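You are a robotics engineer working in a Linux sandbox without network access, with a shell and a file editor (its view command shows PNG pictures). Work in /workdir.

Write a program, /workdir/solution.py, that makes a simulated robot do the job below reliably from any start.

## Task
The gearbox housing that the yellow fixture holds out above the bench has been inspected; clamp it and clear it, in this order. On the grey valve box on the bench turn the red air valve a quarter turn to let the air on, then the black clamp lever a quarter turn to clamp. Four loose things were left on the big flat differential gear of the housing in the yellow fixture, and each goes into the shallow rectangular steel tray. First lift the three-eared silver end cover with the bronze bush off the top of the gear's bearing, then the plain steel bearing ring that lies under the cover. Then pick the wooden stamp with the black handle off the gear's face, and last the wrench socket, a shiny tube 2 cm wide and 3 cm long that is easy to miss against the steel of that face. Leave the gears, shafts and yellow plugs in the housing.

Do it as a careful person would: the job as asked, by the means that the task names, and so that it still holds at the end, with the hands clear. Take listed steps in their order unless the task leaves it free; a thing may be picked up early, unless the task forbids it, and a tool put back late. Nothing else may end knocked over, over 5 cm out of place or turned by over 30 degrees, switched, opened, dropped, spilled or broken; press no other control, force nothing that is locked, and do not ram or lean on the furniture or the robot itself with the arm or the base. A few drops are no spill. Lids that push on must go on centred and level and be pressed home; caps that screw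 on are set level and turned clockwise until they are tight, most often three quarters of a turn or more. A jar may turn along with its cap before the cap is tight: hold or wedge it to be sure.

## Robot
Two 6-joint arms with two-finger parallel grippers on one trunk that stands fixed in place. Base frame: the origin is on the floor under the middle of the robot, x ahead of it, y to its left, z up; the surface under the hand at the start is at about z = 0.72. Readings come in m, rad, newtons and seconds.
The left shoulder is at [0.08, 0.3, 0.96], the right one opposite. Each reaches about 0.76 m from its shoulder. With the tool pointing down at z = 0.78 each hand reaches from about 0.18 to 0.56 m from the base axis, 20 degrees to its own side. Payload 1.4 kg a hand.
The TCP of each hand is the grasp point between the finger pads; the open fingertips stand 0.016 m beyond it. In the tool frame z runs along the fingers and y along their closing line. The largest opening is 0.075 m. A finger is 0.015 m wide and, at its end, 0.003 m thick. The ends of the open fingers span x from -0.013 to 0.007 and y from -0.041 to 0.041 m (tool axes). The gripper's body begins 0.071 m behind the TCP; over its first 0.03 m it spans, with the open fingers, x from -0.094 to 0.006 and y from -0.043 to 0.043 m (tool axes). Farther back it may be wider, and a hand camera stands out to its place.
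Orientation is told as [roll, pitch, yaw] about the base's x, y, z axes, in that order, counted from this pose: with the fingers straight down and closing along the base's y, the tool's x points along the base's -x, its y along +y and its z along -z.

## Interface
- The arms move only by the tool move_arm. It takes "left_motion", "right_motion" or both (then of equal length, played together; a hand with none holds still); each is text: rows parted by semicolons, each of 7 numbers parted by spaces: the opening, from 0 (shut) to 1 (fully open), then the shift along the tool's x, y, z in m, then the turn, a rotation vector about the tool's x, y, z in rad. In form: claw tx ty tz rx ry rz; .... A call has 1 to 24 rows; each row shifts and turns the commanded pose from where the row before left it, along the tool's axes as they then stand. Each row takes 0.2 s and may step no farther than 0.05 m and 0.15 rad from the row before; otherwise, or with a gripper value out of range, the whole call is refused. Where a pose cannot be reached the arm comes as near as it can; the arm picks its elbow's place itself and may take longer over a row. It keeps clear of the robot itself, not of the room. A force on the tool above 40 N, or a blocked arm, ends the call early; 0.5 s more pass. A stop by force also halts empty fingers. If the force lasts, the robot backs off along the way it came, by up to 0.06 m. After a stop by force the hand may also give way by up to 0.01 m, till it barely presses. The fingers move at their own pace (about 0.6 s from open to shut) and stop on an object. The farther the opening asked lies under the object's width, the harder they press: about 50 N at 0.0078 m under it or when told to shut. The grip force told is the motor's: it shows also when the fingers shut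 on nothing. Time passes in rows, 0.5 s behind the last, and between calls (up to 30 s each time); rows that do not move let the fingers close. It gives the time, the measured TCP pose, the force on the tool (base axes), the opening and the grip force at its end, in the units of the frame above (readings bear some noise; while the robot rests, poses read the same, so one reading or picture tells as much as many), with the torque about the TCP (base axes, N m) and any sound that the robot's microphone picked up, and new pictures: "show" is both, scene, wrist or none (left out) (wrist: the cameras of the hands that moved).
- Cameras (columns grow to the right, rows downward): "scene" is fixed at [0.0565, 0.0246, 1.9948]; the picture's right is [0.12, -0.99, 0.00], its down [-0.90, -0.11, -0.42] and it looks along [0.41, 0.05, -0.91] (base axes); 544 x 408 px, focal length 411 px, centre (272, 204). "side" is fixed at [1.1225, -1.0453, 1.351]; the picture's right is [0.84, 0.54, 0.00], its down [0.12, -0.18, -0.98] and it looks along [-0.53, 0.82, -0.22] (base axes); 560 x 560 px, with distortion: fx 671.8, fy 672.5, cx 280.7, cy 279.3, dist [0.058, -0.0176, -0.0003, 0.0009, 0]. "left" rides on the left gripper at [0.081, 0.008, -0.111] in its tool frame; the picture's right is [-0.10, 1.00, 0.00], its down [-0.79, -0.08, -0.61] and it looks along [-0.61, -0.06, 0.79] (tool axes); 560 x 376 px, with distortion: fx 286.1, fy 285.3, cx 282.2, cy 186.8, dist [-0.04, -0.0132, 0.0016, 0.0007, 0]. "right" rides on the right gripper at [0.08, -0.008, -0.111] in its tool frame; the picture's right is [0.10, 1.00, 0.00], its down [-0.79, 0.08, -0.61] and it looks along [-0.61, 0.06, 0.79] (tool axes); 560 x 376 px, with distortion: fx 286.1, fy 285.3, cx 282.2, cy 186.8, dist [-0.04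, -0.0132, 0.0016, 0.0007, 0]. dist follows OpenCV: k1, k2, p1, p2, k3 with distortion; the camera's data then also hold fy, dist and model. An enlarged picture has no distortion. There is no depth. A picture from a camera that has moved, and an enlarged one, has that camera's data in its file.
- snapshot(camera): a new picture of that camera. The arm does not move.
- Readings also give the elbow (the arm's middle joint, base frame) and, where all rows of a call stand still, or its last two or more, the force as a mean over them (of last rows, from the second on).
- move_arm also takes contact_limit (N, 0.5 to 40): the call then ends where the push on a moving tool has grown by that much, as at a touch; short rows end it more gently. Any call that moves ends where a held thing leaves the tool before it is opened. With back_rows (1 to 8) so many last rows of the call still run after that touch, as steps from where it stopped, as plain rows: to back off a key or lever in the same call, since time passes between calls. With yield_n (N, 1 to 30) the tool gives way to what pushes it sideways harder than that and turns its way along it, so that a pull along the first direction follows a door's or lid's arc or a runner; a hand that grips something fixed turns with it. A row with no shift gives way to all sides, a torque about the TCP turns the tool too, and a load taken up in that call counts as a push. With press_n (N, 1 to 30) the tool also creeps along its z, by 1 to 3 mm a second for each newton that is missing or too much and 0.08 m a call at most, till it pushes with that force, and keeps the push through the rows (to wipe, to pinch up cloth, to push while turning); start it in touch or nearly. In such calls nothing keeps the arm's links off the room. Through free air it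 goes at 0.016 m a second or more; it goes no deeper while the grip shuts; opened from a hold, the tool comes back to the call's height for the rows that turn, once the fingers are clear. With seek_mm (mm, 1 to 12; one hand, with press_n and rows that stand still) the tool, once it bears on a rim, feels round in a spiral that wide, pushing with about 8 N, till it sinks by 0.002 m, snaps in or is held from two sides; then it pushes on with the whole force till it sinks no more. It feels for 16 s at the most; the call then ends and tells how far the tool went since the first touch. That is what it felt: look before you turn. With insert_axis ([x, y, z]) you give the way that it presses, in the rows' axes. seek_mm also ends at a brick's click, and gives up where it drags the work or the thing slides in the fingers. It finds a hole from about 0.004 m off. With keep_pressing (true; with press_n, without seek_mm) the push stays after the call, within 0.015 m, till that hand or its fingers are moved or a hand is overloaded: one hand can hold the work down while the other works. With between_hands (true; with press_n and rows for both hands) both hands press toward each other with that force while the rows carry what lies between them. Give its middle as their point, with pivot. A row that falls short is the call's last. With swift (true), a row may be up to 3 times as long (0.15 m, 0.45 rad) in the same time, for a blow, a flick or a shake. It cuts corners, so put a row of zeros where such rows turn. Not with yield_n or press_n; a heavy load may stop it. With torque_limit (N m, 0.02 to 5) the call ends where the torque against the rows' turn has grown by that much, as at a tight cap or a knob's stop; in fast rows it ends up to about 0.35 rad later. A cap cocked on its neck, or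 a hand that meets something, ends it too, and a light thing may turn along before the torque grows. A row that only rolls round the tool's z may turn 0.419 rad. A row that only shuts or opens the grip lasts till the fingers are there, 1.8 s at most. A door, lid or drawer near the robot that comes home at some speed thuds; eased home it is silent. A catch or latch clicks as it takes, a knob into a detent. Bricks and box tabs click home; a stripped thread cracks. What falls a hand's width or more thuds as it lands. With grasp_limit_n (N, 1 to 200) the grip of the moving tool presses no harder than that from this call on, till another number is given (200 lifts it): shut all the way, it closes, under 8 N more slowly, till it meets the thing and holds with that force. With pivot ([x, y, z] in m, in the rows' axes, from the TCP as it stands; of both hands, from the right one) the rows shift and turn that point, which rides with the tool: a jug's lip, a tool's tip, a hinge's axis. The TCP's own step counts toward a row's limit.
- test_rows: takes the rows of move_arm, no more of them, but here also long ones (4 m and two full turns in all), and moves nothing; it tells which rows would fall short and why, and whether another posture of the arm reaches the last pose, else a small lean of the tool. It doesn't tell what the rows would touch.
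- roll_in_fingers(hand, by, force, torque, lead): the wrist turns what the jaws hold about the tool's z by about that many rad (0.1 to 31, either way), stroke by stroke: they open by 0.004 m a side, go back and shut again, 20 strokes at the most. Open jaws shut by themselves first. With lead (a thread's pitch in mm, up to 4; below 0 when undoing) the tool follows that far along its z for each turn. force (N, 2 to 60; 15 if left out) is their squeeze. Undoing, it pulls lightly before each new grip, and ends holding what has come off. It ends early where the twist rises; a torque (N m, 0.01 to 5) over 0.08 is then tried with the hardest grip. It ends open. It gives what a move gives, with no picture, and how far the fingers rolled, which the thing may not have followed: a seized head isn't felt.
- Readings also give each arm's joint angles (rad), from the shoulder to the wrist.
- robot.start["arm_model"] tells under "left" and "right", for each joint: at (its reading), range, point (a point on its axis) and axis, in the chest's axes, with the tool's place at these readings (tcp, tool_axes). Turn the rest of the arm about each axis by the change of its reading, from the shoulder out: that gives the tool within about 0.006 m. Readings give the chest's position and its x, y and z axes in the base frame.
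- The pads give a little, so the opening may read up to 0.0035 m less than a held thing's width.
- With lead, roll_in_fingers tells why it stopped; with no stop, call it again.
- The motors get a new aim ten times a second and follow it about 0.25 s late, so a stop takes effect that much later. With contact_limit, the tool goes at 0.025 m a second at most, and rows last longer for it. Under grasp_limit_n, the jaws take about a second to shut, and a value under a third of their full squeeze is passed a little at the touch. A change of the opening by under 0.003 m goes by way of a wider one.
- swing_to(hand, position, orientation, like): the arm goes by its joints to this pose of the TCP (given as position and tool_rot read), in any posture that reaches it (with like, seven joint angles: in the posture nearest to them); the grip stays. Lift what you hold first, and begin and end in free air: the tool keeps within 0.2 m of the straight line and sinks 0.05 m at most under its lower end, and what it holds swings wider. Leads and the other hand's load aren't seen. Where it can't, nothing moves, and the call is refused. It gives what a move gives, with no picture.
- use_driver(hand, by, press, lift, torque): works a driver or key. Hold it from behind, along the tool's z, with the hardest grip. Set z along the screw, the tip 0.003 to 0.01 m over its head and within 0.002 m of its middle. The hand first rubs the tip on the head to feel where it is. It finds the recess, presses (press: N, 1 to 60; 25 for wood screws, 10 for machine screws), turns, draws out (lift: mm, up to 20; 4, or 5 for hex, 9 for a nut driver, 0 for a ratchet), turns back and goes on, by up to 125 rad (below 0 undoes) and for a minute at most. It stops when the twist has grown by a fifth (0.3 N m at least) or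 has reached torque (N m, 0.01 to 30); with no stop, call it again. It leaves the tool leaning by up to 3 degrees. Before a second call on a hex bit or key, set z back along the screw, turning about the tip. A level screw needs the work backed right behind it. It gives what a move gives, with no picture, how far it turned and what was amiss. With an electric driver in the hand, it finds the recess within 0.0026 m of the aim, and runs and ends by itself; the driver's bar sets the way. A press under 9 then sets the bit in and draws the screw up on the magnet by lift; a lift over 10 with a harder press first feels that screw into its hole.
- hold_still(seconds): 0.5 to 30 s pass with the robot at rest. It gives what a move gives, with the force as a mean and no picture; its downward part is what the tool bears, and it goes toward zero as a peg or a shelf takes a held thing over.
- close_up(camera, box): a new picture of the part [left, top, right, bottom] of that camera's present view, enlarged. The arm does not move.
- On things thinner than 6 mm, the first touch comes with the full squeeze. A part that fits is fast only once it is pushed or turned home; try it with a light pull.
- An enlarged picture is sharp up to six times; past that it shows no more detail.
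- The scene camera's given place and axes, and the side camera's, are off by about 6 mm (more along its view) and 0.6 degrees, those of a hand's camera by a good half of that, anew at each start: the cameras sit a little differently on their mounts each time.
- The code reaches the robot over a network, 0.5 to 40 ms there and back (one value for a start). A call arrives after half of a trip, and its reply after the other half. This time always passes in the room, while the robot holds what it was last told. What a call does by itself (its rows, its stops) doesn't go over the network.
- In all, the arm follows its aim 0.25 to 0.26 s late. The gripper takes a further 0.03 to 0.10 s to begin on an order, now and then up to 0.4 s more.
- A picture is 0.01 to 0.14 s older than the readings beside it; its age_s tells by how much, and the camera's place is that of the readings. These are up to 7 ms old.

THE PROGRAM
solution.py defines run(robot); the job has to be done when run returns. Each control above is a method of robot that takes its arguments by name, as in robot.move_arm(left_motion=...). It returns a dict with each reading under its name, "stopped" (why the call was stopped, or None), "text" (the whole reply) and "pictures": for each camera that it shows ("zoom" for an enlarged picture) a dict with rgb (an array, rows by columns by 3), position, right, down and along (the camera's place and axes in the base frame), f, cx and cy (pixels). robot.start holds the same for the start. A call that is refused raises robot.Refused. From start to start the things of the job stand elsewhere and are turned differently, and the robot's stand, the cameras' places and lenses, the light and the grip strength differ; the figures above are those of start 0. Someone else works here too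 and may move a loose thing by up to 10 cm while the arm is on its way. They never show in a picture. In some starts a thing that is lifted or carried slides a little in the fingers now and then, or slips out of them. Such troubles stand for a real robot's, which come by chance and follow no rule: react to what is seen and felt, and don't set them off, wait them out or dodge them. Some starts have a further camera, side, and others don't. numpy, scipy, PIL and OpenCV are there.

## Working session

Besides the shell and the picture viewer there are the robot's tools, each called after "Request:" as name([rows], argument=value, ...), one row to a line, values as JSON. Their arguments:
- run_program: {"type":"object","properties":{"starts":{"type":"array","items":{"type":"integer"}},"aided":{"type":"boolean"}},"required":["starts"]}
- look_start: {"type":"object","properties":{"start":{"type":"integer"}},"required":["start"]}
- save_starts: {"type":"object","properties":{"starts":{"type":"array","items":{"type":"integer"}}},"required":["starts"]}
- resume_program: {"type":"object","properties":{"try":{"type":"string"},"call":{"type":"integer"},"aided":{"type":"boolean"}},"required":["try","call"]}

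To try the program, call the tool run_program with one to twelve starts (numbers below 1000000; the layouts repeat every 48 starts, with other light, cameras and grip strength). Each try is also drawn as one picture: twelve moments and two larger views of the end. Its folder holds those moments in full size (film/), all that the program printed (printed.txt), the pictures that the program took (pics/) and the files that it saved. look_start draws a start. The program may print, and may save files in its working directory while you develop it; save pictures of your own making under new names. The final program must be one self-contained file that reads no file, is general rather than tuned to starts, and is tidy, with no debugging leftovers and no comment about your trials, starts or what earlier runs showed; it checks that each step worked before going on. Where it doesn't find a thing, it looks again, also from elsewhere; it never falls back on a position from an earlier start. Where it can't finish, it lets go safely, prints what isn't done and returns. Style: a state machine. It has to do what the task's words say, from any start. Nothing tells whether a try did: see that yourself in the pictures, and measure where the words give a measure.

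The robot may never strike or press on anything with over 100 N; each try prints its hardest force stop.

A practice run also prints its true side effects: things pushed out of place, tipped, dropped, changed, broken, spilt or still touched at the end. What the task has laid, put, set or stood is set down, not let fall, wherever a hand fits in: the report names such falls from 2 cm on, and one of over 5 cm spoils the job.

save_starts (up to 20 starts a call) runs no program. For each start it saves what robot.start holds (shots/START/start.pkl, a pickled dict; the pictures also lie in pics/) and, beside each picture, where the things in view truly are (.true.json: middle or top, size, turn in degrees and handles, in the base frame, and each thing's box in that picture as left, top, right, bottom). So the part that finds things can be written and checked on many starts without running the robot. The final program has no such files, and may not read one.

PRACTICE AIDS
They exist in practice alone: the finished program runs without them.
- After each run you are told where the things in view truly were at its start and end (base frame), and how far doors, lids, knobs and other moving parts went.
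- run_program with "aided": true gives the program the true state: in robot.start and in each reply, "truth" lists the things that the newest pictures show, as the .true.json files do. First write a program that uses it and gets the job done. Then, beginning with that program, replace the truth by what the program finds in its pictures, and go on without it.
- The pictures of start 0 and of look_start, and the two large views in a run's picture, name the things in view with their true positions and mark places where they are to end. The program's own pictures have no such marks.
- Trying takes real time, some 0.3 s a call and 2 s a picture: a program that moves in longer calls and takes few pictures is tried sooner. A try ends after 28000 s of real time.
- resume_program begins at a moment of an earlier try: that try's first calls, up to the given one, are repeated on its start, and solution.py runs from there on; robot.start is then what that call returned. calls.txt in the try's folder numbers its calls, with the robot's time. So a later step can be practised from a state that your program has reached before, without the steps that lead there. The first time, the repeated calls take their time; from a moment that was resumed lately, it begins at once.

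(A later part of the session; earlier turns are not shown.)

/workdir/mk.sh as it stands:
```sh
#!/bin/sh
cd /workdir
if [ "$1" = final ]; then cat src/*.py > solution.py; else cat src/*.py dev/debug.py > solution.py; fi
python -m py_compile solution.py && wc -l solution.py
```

Request:
run_program(starts=[52,3009,4017,93,22,14], aided=true)

```text
start 52: the program ran to its end; ended at 242 s after 150 calls; force stops 0; side effects: none; picture: runs/065_start52/film.png
truly, at the start (base frame, m): red air valve middle [0.63, -0.096, 0.794], turned to 0.0 degrees (shut 0.0, open 90.0); black clamp lever middle [0.646, -0.205, 0.794], turned to 90.0 degrees (shut 0.0, open 90.0); bearing end cover middle [0.68, 0.296, 1.227], turned -90.0 degrees; steel drip tray middle [0.426, -0.122, 0.732], turned -46.0 degrees; bearing outer ring middle [0.677, 0.299, 1.209], turned -90.0 degrees; inspection stamp middle [0.608, 0.258, 1.195], turned -59.0 degrees; socket middle [0.615, 0.34, 1.175], turned -90.0 degrees; taper roller bearing middle [0.61, 0.28, 0.735], turned -60.0 degrees; taper roller bearing middle [0.61, 0.36, 0.735], turned -90.0 degrees; taper roller bearing middle [0.61, 0.2, 0.735], turned -30.0 degrees; blue parts tray middle [0.66, 0.24, 0.729], turned -90.0 degrees; taper roller bearing middle [0.61, 0.12, 0.735], turned 0.0 degrees; differential gear middle [0.677, 0.299, 1.111], turned -39.0 degrees; bolts drawer middle [0.436, -0.52, 0.597], slid to 0.0 (shut 0.0, open 0.36); gauge power key middle [0.678, -0.58, 0.855], slid to -0.0 (shut 0.0, open 0.002); short-pinion output shaft middle [0.732, 0.185, 1.082], turned -22.0 degrees
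truly, at the end (base frame, m): red air valve middle [0.63, -0.096, 0.794], turned to 0.0 degrees (shut 0.0, open 90.0); black clamp lever middle [0.646, -0.205, 0.794], turned to 90.0 degrees (shut 0.0, open 90.0); bearing end cover middle [0.408, -0.166, 0.734], turned -122.0 degrees; steel drip tray middle [0.426, -0.122, 0.732], turned -46.0 degrees; bearing outer ring middle [0.436, -0.079, 0.732], turned -121.0 degrees; inspection stamp middle [0.629, 0.232, 1.195], turned -35.0 degrees; socket middle [0.615, 0.34, 1.175], turned -90.0 degrees; bronze bush middle [0.408, -0.166, 0.745], slid to 0.0 (shut 0.0, open 0.011); plugs drawer middle [0.436, -0.02, 0.597], slid to 0.0 (shut 0.0, open 0.36); taper roller bearing middle [0.61, 0.12, 0.735], turned 0.0 degrees; taper roller bearing middle [0.61, 0.2, 0.735], turned -30.0 degrees; bolts drawer middle [0.436, -0.52, 0.597], slid to 0.0 (shut 0.0, open 0.36); gauge power key middle [0.678, -0.58, 0.855], slid to -0.0 (shut 0.0, open 0.002); taper roller bearing middle [0.61, 0.28, 0.735], turned -60.0 degrees; blue parts tray middle [0.66, 0.24, 0.729], turned -90.0 degrees
truly, parts that move: red air valve turns from 0 (shut) to 90 (open) degrees: 0 at the start, 0 to 0 on the way, 0 at the end; black clamp lever turns from 0 (shut) to 90 (open) degrees: 90 at the start, 90 to 90 on the way, 90 at the end; bolts drawer slides from 0 (shut) to 360 (open) mm: 0 at the start, 0 to 0 on the way, 0 at the end; gauge power key slides from 0 (shut) to 2 (open) mm: -0 at the start, -0 to -0 on the way, -0 at the end; bronze bush slides from 0 (shut) to 11 (open) mm: 0 at the start, 0 to 0 on the way, 0 at the end; plugs drawer slides from 0 (shut) to 360 (open) mm: 0 at the start, 0 to 0 on the way, 0 at the end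; yellow clamp jaw slides from -3 (shut) to 40 (open) mm: 0.7 at the start, 0.7 to 0.7 on the way, 0.7 at the end
Not done: the stamp, the socket.
[240.5] END real 248

start 3009: the program ran to its end; ended at 271 s after 180 calls; force stops 0; side effects: none; picture: runs/065_start3009/film.png
truly, at the start (base frame, m): red air valve middle [0.63, -0.146, 0.794], turned to 0.0 degrees (shut 0.0, open 90.0); black clamp lever middle [0.646, -0.255, 0.794], turned to 90.0 degrees (shut 0.0, open 90.0); bearing end cover middle [0.68, 0.246, 1.227], turned -90.0 degrees; steel drip tray middle [0.382, -0.171, 0.732], turned -75.0 degrees; bearing outer ring middle [0.677, 0.249, 1.209], turned -90.0 degrees; inspection stamp middle [0.608, 0.208, 1.195], turned -59.0 degrees; socket middle [0.615, 0.29, 1.175], turned -90.0 degrees; taper roller bearing middle [0.61, 0.31, 0.735], turned -90.0 degrees; taper roller bearing middle [0.61, 0.23, 0.735], turned -60.0 degrees; taper roller bearing middle [0.61, 0.15, 0.735], turned -30.0 degrees; blue parts tray middle [0.66, 0.19, 0.729], turned -90.0 degrees; taper roller bearing middle [0.61, 0.07, 0.735], turned 0.0 degrees; differential gear middle [0.677, 0.249, 1.111], turned -39.0 degrees; plugs drawer middle [0.436, -0.07, 0.597], slid to 0.0 (shut 0.0, open 0.36); bolts drawer middle [0.436, -0.57, 0.597], slid to 0.0 (shut 0.0, open 0.36); short-pinion output shaft middle [0.732, 0.135, 1.082], turned -22.0 degrees
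truly, at the end (base frame, m): red air valve middle [0.63, -0.146, 0.794], turned to 0.0 degrees (shut 0.0, open 90.0); black clamp lever middle [0.646, -0.255, 0.794], turned to 90.0 degrees (shut 0.0, open 90.0); bearing end cover middle [0.423, -0.177, 0.734], turned -130.0 degrees; steel drip tray middle [0.382, -0.171, 0.732], turned -75.0 degrees; bearing outer ring middle [0.323, -0.161, 0.732], turned -159.0 degrees; inspection stamp middle [0.626, 0.182, 1.195], turned -36.0 degrees; socket middle [0.615, 0.29, 1.175], turned -90.0 degrees; bronze bush middle [0.423, -0.177, 0.745], slid to 0.0 (shut 0.0, open 0.011); plugs drawer middle [0.436, -0.07, 0.597], slid to 0.0 (shut 0.0, open 0.36); taper roller bearing middle [0.61, 0.07, 0.735], turned 0.0 degrees; taper roller bearing middle [0.61, 0.15, 0.735], turned -30.0 degrees; bolts drawer middle [0.436, -0.57, 0.597], slid to 0.0 (shut 0.0, open 0.36)
truly, parts that move: red air valve turns from 0 (shut) to 90 (open) degrees: 0 at the start, 0 to 0 on the way, 0 at the end; black clamp lever turns from 0 (shut) to 90 (open) degrees: 90 at the start, 90 to 90 on the way, 90 at the end; plugs drawer slides from 0 (shut) to 360 (open) mm: 0 at the start, 0 to 0 on the way, 0 at the end; bolts drawer slides from 0 (shut) to 360 (open) mm: 0 at the start, 0 to 0 on the way, 0 at the end; gauge power key slides from 0 (shut) to 2 (open) mm: -0 at the start, -0 to -0 on the way, -0 at the end; bronze bush slides from 0 (shut) to 11 (open) mm: 0 at the start, 0 to 0 on the way, 0 at the end; yellow clamp jaw slides from -3 (shut) to 40 (open) mm: 0.7 at the start, 0.7 to 0.7 on the way, 0.7 at the end
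Setback: the left arm stopped in row 4 (left hand): the held thing left the tool; the commanded pose is now the measured one.
Not done: the stamp, the socket.
[269.6] END real 290

start 4017: the program ran to its end; ended at 290 s after 188 calls; force stops 0; side effects: none; picture: runs/065_start4017/film.png
truly, at the start (base frame, m): red air valve middle [0.63, -0.146, 0.794], turned to 0.0 degrees (shut 0.0, open 90.0); black clamp lever middle [0.646, -0.255, 0.794], turned to 90.0 degrees (shut 0.0, open 90.0); bearing end cover middle [0.68, 0.246, 1.227], turned -90.0 degrees; steel drip tray middle [0.382, -0.171, 0.732], turned -75.0 degrees; bearing outer ring middle [0.677, 0.249, 1.209], turned -90.0 degrees; inspection stamp middle [0.608, 0.208, 1.195], turned -59.0 degrees; socket middle [0.615, 0.29, 1.175], turned -90.0 degrees; taper roller bearing middle [0.61, 0.31, 0.735], turned -90.0 degrees; taper roller bearing middle [0.61, 0.23, 0.735], turned -60.0 degrees; taper roller bearing middle [0.61, 0.15, 0.735], turned -30.0 degrees; blue parts tray middle [0.66, 0.19, 0.729], turned -90.0 degrees; taper roller bearing middle [0.61, 0.07, 0.735], turned 0.0 degrees; differential gear middle [0.677, 0.249, 1.111], turned -39.0 degrees; plugs drawer middle [0.436, -0.07, 0.597], slid to 0.0 (shut 0.0, open 0.36); bolts drawer middle [0.436, -0.57, 0.597], slid to 0.0 (shut 0.0, open 0.36); short-pinion output shaft middle [0.732, 0.135, 1.082], turned -22.0 degrees
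truly, at the end (base frame, m): red air valve middle [0.63, -0.146, 0.794], turned to 0.0 degrees (shut 0.0, open 90.0); black clamp lever middle [0.646, -0.255, 0.794], turned to 90.0 degrees (shut 0.0, open 90.0); bearing end cover middle [0.429, -0.184, 0.734], turned -143.0 degrees; steel drip tray middle [0.382, -0.171, 0.732], turned -75.0 degrees; bearing outer ring middle [0.335, -0.158, 0.732], turned -143.0 degrees; inspection stamp middle [0.628, 0.184, 1.195], turned -35.0 degrees; socket middle [0.615, 0.29, 1.175], turned -90.0 degrees; bronze bush middle [0.429, -0.184, 0.745], slid to 0.0 (shut 0.0, open 0.011); plugs drawer middle [0.436, -0.07, 0.597], slid to 0.0 (shut 0.0, open 0.36); taper roller bearing middle [0.61, 0.07, 0.735], turned 0.0 degrees; taper roller bearing middle [0.61, 0.15, 0.735], turned -30.0 degrees; bolts drawer middle [0.436, -0.57, 0.597], slid to 0.0 (shut 0.0, open 0.36)
truly, parts that move: red air valve turns from 0 (shut) to 90 (open) degrees: 0 at the start, 0 to 0 on the way, 0 at the end; black clamp lever turns from 0 (shut) to 90 (open) degrees: 90 at the start, 90 to 90 on the way, 90 at the end; plugs drawer slides from 0 (shut) to 360 (open) mm: 0 at the start, 0 to 0 on the way, 0 at the end; bolts drawer slides from 0 (shut) to 360 (open) mm: 0 at the start, 0 to 0 on the way, 0 at the end; gauge power key slides from 0 (shut) to 2 (open) mm: -0 at the start, -0 to -0 on the way, -0 at the end; bronze bush slides from 0 (shut) to 11 (open) mm: 0 at the start, 0 to 0 on the way, 0 at the end; yellow clamp jaw slides from -3 (shut) to 40 (open) mm: 0.7 at the start, 0.7 to 0.7 on the way, 0.7 at the end
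Setback: the left arm stopped in row 22 (left hand): the held thing left the tool; the commanded pose is now the measured one.
Not done: the stamp, the socket.
[289.4] END real 317

start 93: the program ran to its end; ended at 229 s after 149 calls; force stops 0; side effects: none; picture: runs/065_start93/film.png
truly, at the start (base frame, m): red air valve middle [0.63, -0.096, 0.794], turned to 0.0 degrees (shut 0.0, open 90.0); black clamp lever middle [0.646, -0.205, 0.794], turned to 90.0 degrees (shut 0.0, open 90.0); bearing end cover middle [0.68, 0.296, 1.227], turned -90.0 degrees; steel drip tray middle [0.381, -0.051, 0.732], turned 77.0 degrees; bearing outer ring middle [0.677, 0.299, 1.209], turned -90.0 degrees; inspection stamp middle [0.608, 0.258, 1.195], turned -59.0 degrees; socket middle [0.615, 0.34, 1.175], turned -90.0 degrees; taper roller bearing middle [0.61, 0.28, 0.735], turned -60.0 degrees; taper roller bearing middle [0.61, 0.36, 0.735], turned -90.0 degrees; taper roller bearing middle [0.61, 0.2, 0.735], turned -30.0 degrees; blue parts tray middle [0.66, 0.24, 0.729], turned -90.0 degrees; taper roller bearing middle [0.61, 0.12, 0.735], turned 0.0 degrees; differential gear middle [0.677, 0.299, 1.111], turned -39.0 degrees; gauge power key middle [0.678, -0.58, 0.855], slid to -0.0 (shut 0.0, open 0.002); plugs drawer middle [0.436, -0.02, 0.597], slid to 0.0 (shut 0.0, open 0.36); short-pinion output shaft middle [0.732, 0.185, 1.082], turned -22.0 degrees
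truly, at the end (base frame, m): red air valve middle [0.63, -0.096, 0.794], turned to 0.0 degrees (shut 0.0, open 90.0); black clamp lever middle [0.646, -0.205, 0.794], turned to 90.0 degrees (shut 0.0, open 90.0); bearing end cover middle [0.424, -0.083, 0.734], turned -159.0 degrees; steel drip tray middle [0.381, -0.051, 0.732], turned 77.0 degrees; bearing outer ring middle [0.357, -0.023, 0.732], turned -151.0 degrees; inspection stamp middle [0.631, 0.235, 1.195], turned -35.0 degrees; socket middle [0.615, 0.34, 1.175], turned -90.0 degrees; bronze bush middle [0.424, -0.083, 0.745], slid to 0.0 (shut 0.0, open 0.011); plugs drawer middle [0.436, -0.02, 0.597], slid to 0.0 (shut 0.0, open 0.36); taper roller bearing middle [0.61, 0.12, 0.735], turned 0.0 degrees; taper roller bearing middle [0.61, 0.2, 0.735], turned -30.0 degrees; bolts drawer middle [0.436, -0.52, 0.597], slid to 0.0 (shut 0.0, open 0.36); taper roller bearing middle [0.61, 0.28, 0.735], turned -60.0 degrees; blue parts tray middle [0.66, 0.24, 0.729], turned -90.0 degrees; gauge lifting lever middle [0.695, -0.624, 0.858], turned to -0.0 degrees (shut 0.0, open 60.0)
truly, parts that move: red air valve turns from 0 (shut) to 90 (open) degrees: 0 at the start, 0 to 0 on the way, 0 at the end; black clamp lever turns from 0 (shut) to 90 (open) degrees: 90 at the start, 90 to 90 on the way, 90 at the end; gauge power key slides from 0 (shut) to 2 (open) mm: -0 at the start, -0 to -0 on the way, -0 at the end; plugs drawer slides from 0 (shut) to 360 (open) mm: 0 at the start, 0 to 0 on the way, 0 at the end; bronze bush slides from 0 (shut) to 11 (open) mm: 0 at the start, 0 to 0 on the way, 0 at the end; bolts drawer slides from 0 (shut) to 360 (open) mm: 0 at the start, 0 to 0 on the way,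 0 at the end; gauge lifting lever turns from 0 (shut) to 60 (open) degrees: -0 at the start, -0 to -0 on the way, -0 at the end; yellow clamp jaw slides from -3 (shut) to 40 (open) mm: 0.7 at the start, 0.7 to 0.7 on the way, 0.7 at the end
Not done: the stamp, the socket.
[228.0] END real 245

start 22: the program ran to its end; ended at 154 s after 98 calls; force stops 0; side effects: none; picture: runs/065_start22/film.png
truly, at the start (base frame, m): red air valve middle [0.63, -0.146, 0.794], turned to 0.0 degrees (shut 0.0, open 90.0); black clamp lever middle [0.646, -0.255, 0.794], turned to 90.0 degrees (shut 0.0, open 90.0); bearing end cover middle [0.68, 0.246, 1.227], turned -90.0 degrees; steel drip tray middle [0.427, -0.175, 0.732], turned 147.0 degrees; bearing outer ring middle [0.677, 0.249, 1.209], turned -90.0 degrees; inspection stamp middle [0.608, 0.208, 1.195], turned -59.0 degrees; socket middle [0.615, 0.29, 1.175], turned -90.0 degrees; taper roller bearing middle [0.61, 0.31, 0.735], turned -90.0 degrees; taper roller bearing middle [0.61, 0.23, 0.735], turned -60.0 degrees; taper roller bearing middle [0.61, 0.15, 0.735], turned -30.0 degrees; blue parts tray middle [0.66, 0.19, 0.729], turned -90.0 degrees; taper roller bearing middle [0.61, 0.07, 0.735], turned 0.0 degrees; differential gear middle [0.677, 0.249, 1.111], turned -39.0 degrees; plugs drawer middle [0.436, -0.07, 0.597], slid to 0.0 (shut 0.0, open 0.36); bolts drawer middle [0.436, -0.57, 0.597], slid to 0.0 (shut 0.0, open 0.36); short-pinion output shaft middle [0.732, 0.135, 1.082], turned -22.0 degrees
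truly, at the end (base frame, m): red air valve middle [0.63, -0.146, 0.794], turned to 0.0 degrees (shut 0.0, open 90.0); black clamp lever middle [0.646, -0.255, 0.794], turned to 90.0 degrees (shut 0.0, open 90.0); bearing end cover middle [0.417, -0.223, 0.734], turned -127.0 degrees; steel drip tray middle [0.427, -0.175, 0.732], turned 147.0 degrees; bearing outer ring middle [0.417, -0.124, 0.732], turned -67.0 degrees; inspection stamp middle [0.608, 0.208, 1.195], turned -59.0 degrees; socket middle [0.615, 0.29, 1.175], turned -90.0 degrees; bronze bush middle [0.417, -0.223, 0.745], slid to 0.0 (shut 0.0, open 0.011); plugs drawer middle [0.436, -0.07, 0.597], slid to 0.0 (shut 0.0, open 0.36); taper roller bearing middle [0.61, 0.07, 0.735], turned 0.0 degrees; taper roller bearing middle [0.61, 0.15, 0.735], turned -30.0 degrees; bolts drawer middle [0.436, -0.57, 0.597], slid to 0.0 (shut 0.0, open 0.36)
truly, parts that move: red air valve turns from 0 (shut) to 90 (open) degrees: 0 at the start, 0 to 0 on the way, 0 at the end; black clamp lever turns from 0 (shut) to 90 (open) degrees: 90 at the start, 90 to 90 on the way, 90 at the end; plugs drawer slides from 0 (shut) to 360 (open) mm: 0 at the start, 0 to 0 on the way, 0 at the end; bolts drawer slides from 0 (shut) to 360 (open) mm: 0 at the start, 0 to 0 on the way, 0 at the end; bronze bush slides from 0 (shut) to 11 (open) mm: 0 at the start, 0 to 0 on the way, 0 at the end; yellow clamp jaw slides from -3 (shut) to 40 (open) mm: 0.7 at the start, 0.7 to 0.7 on the way, 0.7 at the end; gauge power key slides from 0 (shut) to 2 (open) mm: -0 at the start, -0 to -0 on the way, -0 at the end
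Not done: the stamp, the socket.
[153.2] END real 161

start 14: the program ran to its end; ended at 192 s after 122 calls; force stops 0; side effects: none; picture: runs/065_start14/film.png
truly, at the start (base frame, m): red air valve middle [0.63, -0.146, 0.794], turned to 0.0 degrees (shut 0.0, open 90.0); black clamp lever middle [0.646, -0.255, 0.794], turned to 90.0 degrees (shut 0.0, open 90.0); bearing end cover middle [0.68, 0.246, 1.227], turned -90.0 degrees; steel drip tray middle [0.384, -0.053, 0.732], turned -93.0 degrees; bearing outer ring middle [0.677, 0.249, 1.209], turned -90.0 degrees; inspection stamp middle [0.608, 0.208, 1.195], turned -59.0 degrees; socket middle [0.615, 0.29, 1.175], turned -90.0 degrees; taper roller bearing middle [0.61, 0.31, 0.735], turned -90.0 degrees; taper roller bearing middle [0.61, 0.23, 0.735], turned -60.0 degrees; taper roller bearing middle [0.61, 0.15, 0.735], turned -30.0 degrees; blue parts tray middle [0.66, 0.19, 0.729], turned -90.0 degrees; taper roller bearing middle [0.61, 0.07, 0.735], turned 0.0 degrees; plugs drawer middle [0.436, -0.07, 0.597], slid to 0.0 (shut 0.0, open 0.36); differential gear middle [0.677, 0.249, 1.111], turned -39.0 degrees; bolts drawer middle [0.436, -0.57, 0.597], slid to 0.0 (shut 0.0, open 0.36); short-pinion output shaft middle [0.732, 0.135, 1.082], turned -22.0 degrees
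truly, at the end (base frame, m): red air valve middle [0.63, -0.146, 0.794], turned to 0.0 degrees (shut 0.0, open 90.0); black clamp lever middle [0.646, -0.255, 0.794], turned to 90.0 degrees (shut 0.0, open 90.0); bearing end cover middle [0.428, -0.064, 0.734], turned -123.0 degrees; steel drip tray middle [0.384, -0.053, 0.732], turned -93.0 degrees; bearing outer ring middle [0.348, -0.024, 0.732], turned -136.0 degrees; inspection stamp middle [0.629, 0.18, 1.195], turned -36.0 degrees; socket middle [0.615, 0.29, 1.175], turned -90.0 degrees; bronze bush middle [0.428, -0.064, 0.745], slid to 0.0 (shut 0.0, open 0.011); plugs drawer middle [0.436, -0.07, 0.597], slid to 0.0 (shut 0.0, open 0.36); taper roller bearing middle [0.61, 0.07, 0.735], turned 0.0 degrees; taper roller bearing middle [0.61, 0.15, 0.735], turned -30.0 degrees; taper roller bearing middle [0.61, 0.23, 0.735], turned -60.0 degrees; blue parts tray middle [0.66, 0.19, 0.729], turned -90.0 degrees; bolts drawer middle [0.436, -0.57, 0.597], slid to 0.0 (shut 0.0, open 0.36); taper roller bearing middle [0.61, 0.31, 0.735], turned -90.0 degrees
truly, parts that move: red air valve turns from 0 (shut) to 90 (open) degrees: 0 at the start, 0 to 0 on the way, 0 at the end; black clamp lever turns from 0 (shut) to 90 (open) degrees: 90 at the start, 90 to 90 on the way, 90 at the end; plugs drawer slides from 0 (shut) to 360 (open) mm: 0 at the start, 0 to 0 on the way, 0 at the end; bolts drawer slides from 0 (shut) to 360 (open) mm: 0 at the start, 0 to 0 on the way, 0 at the end; bronze bush slides from 0 (shut) to 11 (open) mm: 0 at the start, 0 to 0 on the way, 0 at the end; yellow clamp jaw slides from -3 (shut) to 40 (open) mm: 0.7 at the start, 0.7 to 0.7 on the way, 0.7 at the end
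Not done: the stamp, the socket.
[190.5] END real 213
```

```bash
cd /workdir; for s in 52 3009 4017 93 22 14; do echo == $s; grep -E "STATE|TROUBLE|plan_grip|STOP|heard" runs/065_start$s/log.txt | sed -e 's/ real [0-9]*//' -e 's/ q \[.*//' | awk '/STATE/{printf "%s ", $(NF>4?3:3)} !/STATE/{print "\n"$0}' | grep -v '^$' | cut -c1-200; done
```

```text
== 52
STATE STATE STATE STATE STATE STATE 
[ 32.0]   plan_grip end cover slide 0.0149 [ 630.8  294.7 1221.5] heading -0 dip 2 merit 9.2 room 1.8 gap 9.0
STATE STATE STATE 
[ 75.2]   plan_grip end cover slide 0 [ 667.8  294.5 1243.9] heading -16 dip 5 merit 21.3 room 12.4 gap 6.0
STATE 
[ 83.3]   plan_grip end cover slide 0 [ 667.8  294.5 1243.9] heading -16 dip 5 merit 21.6 room 12.4 gap 6.0
STATE STATE carry lay_down check_laid view_gear choose_grip 
[137.4]   plan_grip stamp slide 24 [ 610.   256.9 1212.2] heading -11 dip 14 merit 27.5 room 17.9 gap 43.2
approach 
[157.5]   plan_grip stamp slide 24 [ 610.   257.  1212.2] heading -13 dip 14 merit 27.3 room 17.3 gap 41.9
close_in slide_aside view_gear choose_grip 
[183.8]   plan_grip bearing ring slide 0 [ 671.1  300.  1206.7] heading -15 dip 8 merit 14.2 room 6.5 gap 3.3
approach 
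[199.5]   plan_grip bearing ring slide 0 [ 671.1  300.  1206.7] heading -15 dip 8 merit 14.2 room 6.5 gap 3.3
close_in lift carry lay_down check_laid 
== 3009
STATE STATE STATE STATE STATE STATE 
[ 32.3]   plan_grip end cover slide 0.0166 [ 617.2  247.7 1221.6] heading -5 dip 2 merit 9.3 room 2.0 gap 9.1
STATE 
[ 53.7]   STOP stopped in row 4 (left hand): the held thing left the tool; the commanded pose is now the measured one
[ 53.7] TROUBLE the left arm stopped in row 4 (left hand): the held thing left the tool; the commanded pose is now the measured one
STATE STATE STATE 
[ 66.2]   plan_grip end cover slide 0.0067 [ 612.3  247.8 1221.4] heading -5 dip 2 merit 9.1 room 6.9 gap 8.9
STATE STATE STATE 
[ 99.9]   plan_grip end cover slide 0 [ 652.6  247.8 1243.6] heading -17 dip 4 merit 22.3 room 11.7 gap 5.9
STATE 
[108.0]   plan_grip end cover slide 0 [ 652.6  247.8 1243.6] heading -17 dip 4 merit 22.2 room 11.7 gap 5.9
close_in lift carry lay_down check_laid view_gear choose_grip 
[164.3]   plan_grip stamp slide 24 [ 597.8  210.2 1211.7] heading -19 dip 12 merit 26.9 room 15.9 gap 33.7
approach 
[182.5]   plan_grip stamp slide 24 [ 597.8  210.2 1211.7] heading -19 dip 12 merit 26.9 room 15.9 gap 33.7
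close_in slide_aside view_gear choose_grip 
[209.7]   plan_grip bearing ring slide 0 [ 659.1  251.5 1206.7] heading -14 dip 8 merit 13.7 room 6.7 gap 2.8
approach 
[223.2]   plan_grip bearing ring slide 0 [ 659.1  251.5 1206.7] heading -14 dip 8 merit 13.7 room 6.7 gap 2.8
close_in lift carry lay_down check_laid 
== 4017
STATE STATE STATE STATE STATE STATE 
[ 32.3]   plan_grip end cover slide 0.0167 [ 634.7  247.6 1221.6] heading -5 dip 2 merit 9.3 room 1.9 gap 9.1
STATE STATE STATE 
[ 66.6]   plan_grip end cover slide 0 [ 667.9  248.4 1244.8] heading -17 dip 3 merit 18.6 room 12.4 gap 6.3
STATE 
[ 74.7]   plan_grip end cover slide 0 [ 667.9  248.4 1244.8] heading -17 dip 3 merit 18.9 room 12.4 gap 6.3
STATE STATE STATE STATE 
[ 98.4]   heard heard: thud
[ 98.4]   STOP stopped in row 22 (left hand): the held thing left the tool; the commanded pose is now the measured one
[ 98.4] TROUBLE the left arm stopped in row 22 (left hand): the held thing left the tool; the commanded pose is now the measured one
STATE STATE view_astray pinch lift lay_down check_laid view_gear choose_grip 
[187.2]   plan_grip stamp slide 24 [ 613.3  209.4 1211.2] heading -13 dip 10 merit 26.8 room 19.5 gap 39.4
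approach 
[206.3]   plan_grip stamp slide 24 [ 613.4  209.5 1211.2] heading -15 dip 10 merit 26.7 room 19.0 gap 37.4
close_in slide_aside view_gear choose_grip 
[235.2]   plan_grip bearing ring slide 0 [ 676.8  251.2 1206.7] heading -14 dip 8 merit 12.0 room 7.0 gap 2.6
approach 
[249.5]   plan_grip bearing ring slide 0 [ 676.8  251.2 1206.7] heading -14 dip 8 merit 12.4 room 7.0 gap 2.6
close_in lift carry lay_down check_laid 
== 93
STATE STATE STATE STATE STATE STATE 
[ 31.4]   plan_grip end cover slide 0.0158 [ 614.   294.7 1221.5] heading 5 dip 2 merit 9.3 room 1.3 gap 9.7
STATE STATE STATE 
[ 65.5]   plan_grip end cover slide 0 [ 648.9  294.7 1244.7] heading 6 dip 8 merit 26.3 room 15.9 gap 8.0
STATE 
[ 74.1]   plan_grip end cover slide 0 [ 648.9  294.7 1244.7] heading 6 dip 8 merit 25.9 room 15.9 gap 8.0
STATE STATE STATE STATE check_laid view_gear choose_grip 
[126.9]   plan_grip stamp slide 24 [ 593.8  258.8 1212.2] heading -5 dip 14 merit 27.8 room 19.5 gap 43.2
approach 
[147.6]   plan_grip stamp slide 24 [ 593.8  258.9 1212.2] heading -7 dip 14 merit 27.7 room 18.8 gap 43.2
close_in slide_aside view_gear choose_grip 
[173.8]   plan_grip bearing ring slide 0 [ 655.3  301.5 1207.7] heading -15 dip 12 merit 17.1 room 7.0 gap 5.7
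approach 
[185.7]   plan_grip bearing ring slide 0 [ 655.3  301.5 1207.7] heading -15 dip 12 merit 17.1 room 7.0 gap 5.7
close_in lift carry lay_down check_laid 
== 22
STATE STATE STATE STATE STATE STATE 
[ 32.2]   plan_grip end cover slide 0 [ 679.   246.6 1244.7] heading -14 dip 8 merit 23.6 room 16.8 gap 7.5
STATE 
[ 40.9]   plan_grip end cover slide 0 [ 679.   246.6 1244.7] heading -14 dip 8 merit 22.1 room 16.8 gap 7.5
STATE STATE STATE STATE STATE STATE STATE 
[ 99.2]   plan_grip bearing ring slide 0 [ 671.2  256.2 1205.9] heading -44 dip 5 merit 16.1 room 6.2 gap 7.8
STATE 
[112.0]   plan_grip bearing ring slide 0 [ 671.2  256.2 1205.9] heading -44 dip 5 merit 16.5 room 6.2 gap 7.8
close_in lift carry lay_down check_laid 
== 14
STATE STATE STATE STATE STATE STATE 
[ 31.0]   plan_grip end cover slide 0 [ 679.   246.9 1244.1] heading -14 dip 6 merit 20.2 room 14.6 gap 3.0
STATE 
[ 39.7]   plan_grip end cover slide 0 [ 679.   246.9 1244.1] heading -14 dip 6 merit 20.5 room 14.6 gap 3.0
STATE STATE STATE STATE STATE STATE STATE 
[ 92.0]   plan_grip stamp slide 24 [ 608.2  209.  1212.7] heading -16 dip 16 merit 27.9 room 16.4 gap 40.3
STATE 
[112.9]   plan_grip stamp slide 24 [ 608.2  209.  1212.7] heading -16 dip 16 merit 27.9 room 16.4 gap 40.3
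close_in slide_aside view_gear choose_grip 
[138.7]   plan_grip bearing ring slide 0 [ 670.4  251.4 1208.2] heading -17 dip 14 merit 18.2 room 6.5 gap 7.2
approach 
[150.4]   plan_grip bearing ring slide 0 [ 670.   251.1 1207.7] heading -15 dip 12 merit 18.1 room 6.5 gap 6.2
close_in lift carry lay_down check_laid 
```

```bash
cd /workdir; for s in 52 3009; do echo == $s; awk '/STATE draw_nearer/{p=1} /STATE approach/{p=0} p' runs/065_start$s/log.txt | cut -c1-190 | grep -v "seek inspection" | head -40; done
```

```text
== 52
[ 32.0] STATE draw_nearer end cover real 32
[ 38.7]   move [ 550.8  295.  1274.3] dip 2 miss [-7.7  1.2  3.4] lag [-2.6  0.8  2.5] w 25.9 elbow 1.576
[ 40.3]   move [ 570.8  294.9 1223.6] dip 2 miss [ 5.2 -0.5 -7.9] lag [ 2.2  0.2 -5.5] w 25.9 elbow 1.751
[ 40.3]   register gear 14 e 0.39 off [-12.6   1.8  24.2] [ 4.2 -0.3 -1.8] change [-1.1  1.6  1.9] [ 0.2 -0.8 -1.1] q [ 0.  -0.8 -0.5 -3.   0.3  2.2] [-10.1   1.2  -0.7]
[ 43.2]   move [ 595.8  294.8 1222.7] dip 2 miss [-0.2 -1.6  7.4] lag [ 2.3 -1.2  1.9] w 25.9 elbow 1.663
[ 43.2]   register gear 15 e 0.37 off [-11.8   1.6  23.3] [ 4.2 -1.1 -1.8] change [-0.  -0.3 -1.2] [-0.1 -0.8 -0. ] q [ 0.  -0.7 -0.4 -3.1  1.1  2.2] [-11.   -1.2  -0.6]
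[ 45.7]   move [ 605.8  294.8 1222.4] dip 2 miss [-0.7 -0.3 -3.2] lag [ 1.5 -1.4 -1.4] w 25.9 elbow 1.588
[ 46.6]   aim [ 605.8  294.8 1222.4] from [-0.7 -0.3 -3.2] to [-0.7 -0.4 -0.9] dip 2.2 F [-5.   0.2 -2.6]
[ 47.8]   move [ 620.8  294.7 1221.8] dip 2 miss [-0.1 -0.3  1.5] lag [ 1.3 -2.2 -0.8] w 25.9 elbow 1.522
[ 47.8]   aim [ 620.8  294.7 1221.8] from [-0.1 -0.3  1.5] to [-0.1 -0.3  1.5] dip 2.4 F [-1.3 -0.3 -0.3]
[ 49.0]   move [ 630.8  294.7 1221.5] dip 2 miss [-0.3  0.6 -3.4] lag [ 0.7 -1.7 -4.2] w 25.9 elbow 1.466
[ 50.0]   aim [ 630.8  294.7 1221.5] from [-0.3  0.6 -3.4] to [-0.2  0.8 -1.1] dip 2.0 F [-2.2  0.1 -0.8]
[ 55.9]   jaws 0.05333333333333334 0.0087 F [-3.4  0.1  0.3]
[ 61.8]   jaws 0.0 0.0087 F [-2.1 -0.9  0.4]
[ 63.1]   move [ 612.9  294.1 1221.5] dip 2 miss [-4.9 -0.6 -0.7] lag [-5.  -0.6 -0.6] w 8.7 elbow 1.545
[ 64.5]   jaws 0.3466666666666667 0.0258 F [3.8 0.7 1. ]
[ 66.2]   move [ 580.8  294.9 1223.2] dip 2 miss [-0.1  1.7 -0.2] lag [-4.5  1.7  1.7] w 25.8 elbow 1.698
[ 67.3]   move [ 550.8  295.  1274.3] dip 2 miss [ 1.3 -1.4  5.4] lag [-3.1  0.4  7.1] w 25.8 elbow 1.607
[ 67.3] STATE view_gear end cover real 65
[ 71.5]   move [ 452.9  298.3 1270. ] dip 26 miss [ 3.6 -0.2 -8. ] lag [ 0.2  0.2 -0.9] w 44.6 elbow 0.812
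[ 71.5]     TRUTH bearing end cover [ 667.  295. 1227.] -90.0 tilt 0 [1.217, 1.237]
[ 71.5]   seek bearing end cover [16] at [ 672.   293.3 1217. ] yaw 60 moved [ 2.1 -0.9  0. ] e 0.78 t 0.07
[ 71.5]   seek bearing end cover [17] at [ 671.9  293.3 1217. ] yaw 82 moved [ 2. -1.  0.] e 0.63 t 0.08
[ 71.5]   seek bearing end cover [18] at [ 672.   293.3 1217. ] yaw 107 moved [ 2.1 -1.   0. ] e 0.62 t 0.08
[ 71.5]   seek bearing end cover [19] at [ 671.9  293.3 1217. ] yaw 160 moved [ 2. -1.  0.] e 0.63 t 0.07
[ 71.5]   register gear 21 e 0.29 off [-9.5  0.2 20.2] [-1.  -4.7 -2.3] change [-2.5  0.   3.3] [ 0.1 -0.5 -0.1] q [ 0.1 -1.  -0.7 -3.   1.   2.4] [-11.5  -0.6  -0.6]
[ 75.2]   move [ 567.7  294.5 1270.7] dip 12 miss [ 5.7 -1.7 -7.4] lag [ 5.7 -1.4 -8.5] w 44.6 elbow 0.887
[ 75.2]   register gear 22 e 0.39 off [-9.5 -0.7 20.9] [-1.3 -4.2 -1.9] change [ 2.5 -0.7 -3.6] [-0.2  0.4  0.4] q [ 0.1 -0.7 -0.4 -3.2  1.2  1.9] [-11.3  -2.2  -0.2]
[ 75.2] STATE choose_grip end cover real 74
[ 75.2]   plan_grip end cover slide 0 [ 667.8  294.5 1243.9] heading -16 dip 5 merit 21.3 room 12.4 gap 6.0 q [-0.09, 0.67, 0.57, 0.5, 1.19, -0.07]
== 3009
[ 32.3] STATE draw_nearer end cover real 32
[ 39.1]   move [ 537.6  254.7 1274.4] dip 2 miss [-5.9 -3.6  2.6] lag [-1.9 -1.2  3.5] w 26.0 elbow 1.587
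[ 40.6]   move [ 557.5  253.  1223.7] dip 2 miss [ 4.5 -0.8 -8.6] lag [ 1.9 -2.  -5.2] w 26.0 elbow 1.751
[ 40.6]   register gear 14 e 0.41 off [-35.6   1.1  29.8] [6.8 0.7 1.1] change [-8.3  3.9 -0.1] [ 1.3 -0.2 -1. ] q [ 0.1 -1.5  0.3 -5.7 -0.5 -0.4] [-29.3   3.7  -3.7]
[ 43.8]   move [ 582.4  250.8 1222.8] dip 2 miss [ 0.  -0.5  2.9] lag [ 2.  -2.5 -2.1] w 26.0 elbow 1.588
[ 43.8]   register gear 15 e 0.41 off [-34.1   1.2  29.9] [7.  0.8 1. ] change [-0.   0.1 -0.8] [ 0.2  0.2 -0.1] q [ 0.1 -1.4  0.3 -6.  -0.6 -0.3] [-29.6   4.3  -4.6]
[ 46.4]   move [ 592.3  249.9 1222.4] dip 2 miss [0.2 0.4 0. ] lag [ 2.2 -2.1 -2.2] w 26.0 elbow 1.525
[ 46.4]   aim [ 592.3  249.9 1222.4] from [0.2 0.4 0. ] to [0.2 0.4 0. ] dip 2.1 F [-5.2  0.6 -3. ]
[ 47.5]   move [ 607.3  248.6 1221.9] dip 2 miss [-0.1 -1.1  2.7] lag [ 2.2 -3.2  0.4] w 26.0 elbow 1.461
[ 48.4]   aim [ 607.3  248.6 1221.9] from [-0.1 -1.1  2.7] to [ 0.1 -0.1  0.4] dip 2.1 F [-4.   0.7 -1.5]
[ 49.6]   move [ 617.2  247.7 1221.6] dip 2 miss [0.9 0.7 0.7] lag [ 3.1 -2.5  1.6] w 26.0 elbow 1.415
[ 49.6]   aim [ 617.2  247.7 1221.6] from [0.9 0.7 0.7] to [0.9 0.7 0.7] dip 1.8 F [-5.4  1.  -1.3]
[ 51.0]   jaws 0.05333333333333334 0.0083 F [-6.   0.9 -0.1]
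[ 52.1]   jaws 0.0 0.0083 F [-5.3  0.8 -0.3]
[ 53.7]   STOP stopped in row 4 (left hand): the held thing left the tool; the commanded pose is now the measured one
[ 53.7] TROUBLE the left arm stopped in row 4 (left hand): the held thing left the tool; the commanded pose is now the measured one
[ 53.7] STATE recover end cover real 48
[ 57.8]   move [ 521.8  254.7 1267.7] dip 1 miss [-2.6  1.5 -0. ] lag [-2.8  1.6  0.1] w 0.0 elbow 1.632
[ 57.8] STATE view_gear end cover real 51
[ 62.0]   move [ 440.6  268.5 1270. ] dip 26 miss [ 3.  -2.4 -0.6] lag [ 0.1 -0.6 -0.5] w 44.9 elbow 0.763
[ 62.0]     TRUTH bearing end cover [ 670.  246. 1227.] -90.0 tilt 0 [1.217, 1.237]
[ 62.0]   seek bearing end cover [16] at [ 663.2  246.6 1217. ] yaw 60 moved [-9.9  0.4  0. ] e 0.52 t 0.37
[ 62.0]   seek bearing end cover [17] at [ 663.3  246.6 1217. ] yaw 85 moved [-9.9  0.4  0. ] e 0.39 t 0.38
[ 62.0]   seek bearing end cover [18] at [ 663.1  246.5 1217. ] yaw 113 moved [-10.1   0.3   0. ] e 0.42 t 0.36
[ 62.0]   seek bearing end cover [19] at [ 663.2  246.4 1217. ] yaw 158 moved [-10.    0.2   0. ] e 0.39 t 0.38
[ 62.0]   register gear 21 e 0.37 off [-17.2   2.   23.8] [ 0.8 -7.   0.5] change [3.5 0.8 1.4] [0.  0.1 0.1] q [ 0.2 -1.2  0.8 -6.6 -0.6 -0.3] [-29.3   5.5  -0.9]
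[ 66.2]   move [ 559.4  256.1 1270.7] dip 12 miss [2.3 1.  0.2] lag [ 2.7  0.5 -0.4] w 44.9 elbow 0.792
[ 66.2]   register gear 22 e 0.45 off [-22.4   1.2  27.3] [ 1.2 -6.7  0.8] change [ 0.1 -0.7 -1.6] [0.4 0.3 0.6] q [ 0.3 -1.1  0.9 -6.5 -0.9 -0.8] [-29.3   6.4  -0.7]
[ 66.2] STATE choose_grip end cover real 61
[ 66.2]   plan_grip end cover slide 0.0067 [ 612.3  247.8 1221.4] heading -5 dip 2 merit 9.1 room 6.9 gap 8.9 q [-0.0, 0.3, 1.44, -0.03, 1.5, 1.58]
[ 66.2] STATE draw_nearer end cover real 62
[ 73.0]   move [ 532.6  254.7 1274.2] dip 2 miss [-4.2  0.9  3.9] lag [-1.6  0.8  3.7] w 25.9 elbow 1.543
[ 74.6]   move [ 552.6  253.  1223.5] dip 2 miss [ 4.6 -1.3 -8.7] lag [ 2.7 -0.4 -5. ] w 25.9 elbow 1.702
[ 74.6]   register gear 23 e 0.42 off [-34.1   0.9  30. ] [6.8 0.5 0.8] change [-0.7 -0.3  2.7] [ 0.1 -0.8 -0.7] q [ 0.3 -1.2  0.9 -6.5 -0.1 -0.2] [-30.7   3.9   0.6]
[ 77.5]   move [ 577.4  250.8 1222.6] dip 2 miss [ 0.9 -1.1  8. ] lag [ 3.9 -1.4  3. ] w 25.9 elbow 1.634
[ 77.5]   register gear 24 e 0.40 off [-33.4   1.1  29.9] [ 6.4 -0.   1. ] change [-0.   0.3 -0.5] [-0.3 -0.5  0.2] q [ 0.2 -1.2  0.9 -6.2  0.3 -0.4] [-31.1   2.5   1.7]
[ 80.1]   move [ 587.4  249.9 1222.3] dip 2 miss [ 0.1 -0.1 -3.1] lag [ 3.8 -1.4 -0.1] w 25.9 elbow 1.559
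[ 81.0]   aim [ 587.4  249.9 1222.3] from [ 0.1 -0.1 -3.1] to [ 0.1  0.  -1.9] dip 1.8 F [-4.2 -0.5 -2.1]
[ 82.2]   move [ 602.3  248.6 1221.7] dip 2 miss [ 0.2 -0.8  0.6] lag [ 3.7 -2.  -1.4] w 25.9 elbow 1.496
[ 82.2]   aim [ 602.3  248.6 1221.7] from [ 0.2 -0.8  0.6] to [ 0.2 -0.8  0.6] dip 2.1 F [-4.9  0.8 -2. ]
```

```bash
cd /workdir; ./mk.sh; cp -r src exp/src_065; df -h /workdir | tail -1; du -sh runs
```

```text
1924 solution.py
/dev/vda        252G  5.1G   77G   7% /
3.4G	runs
```

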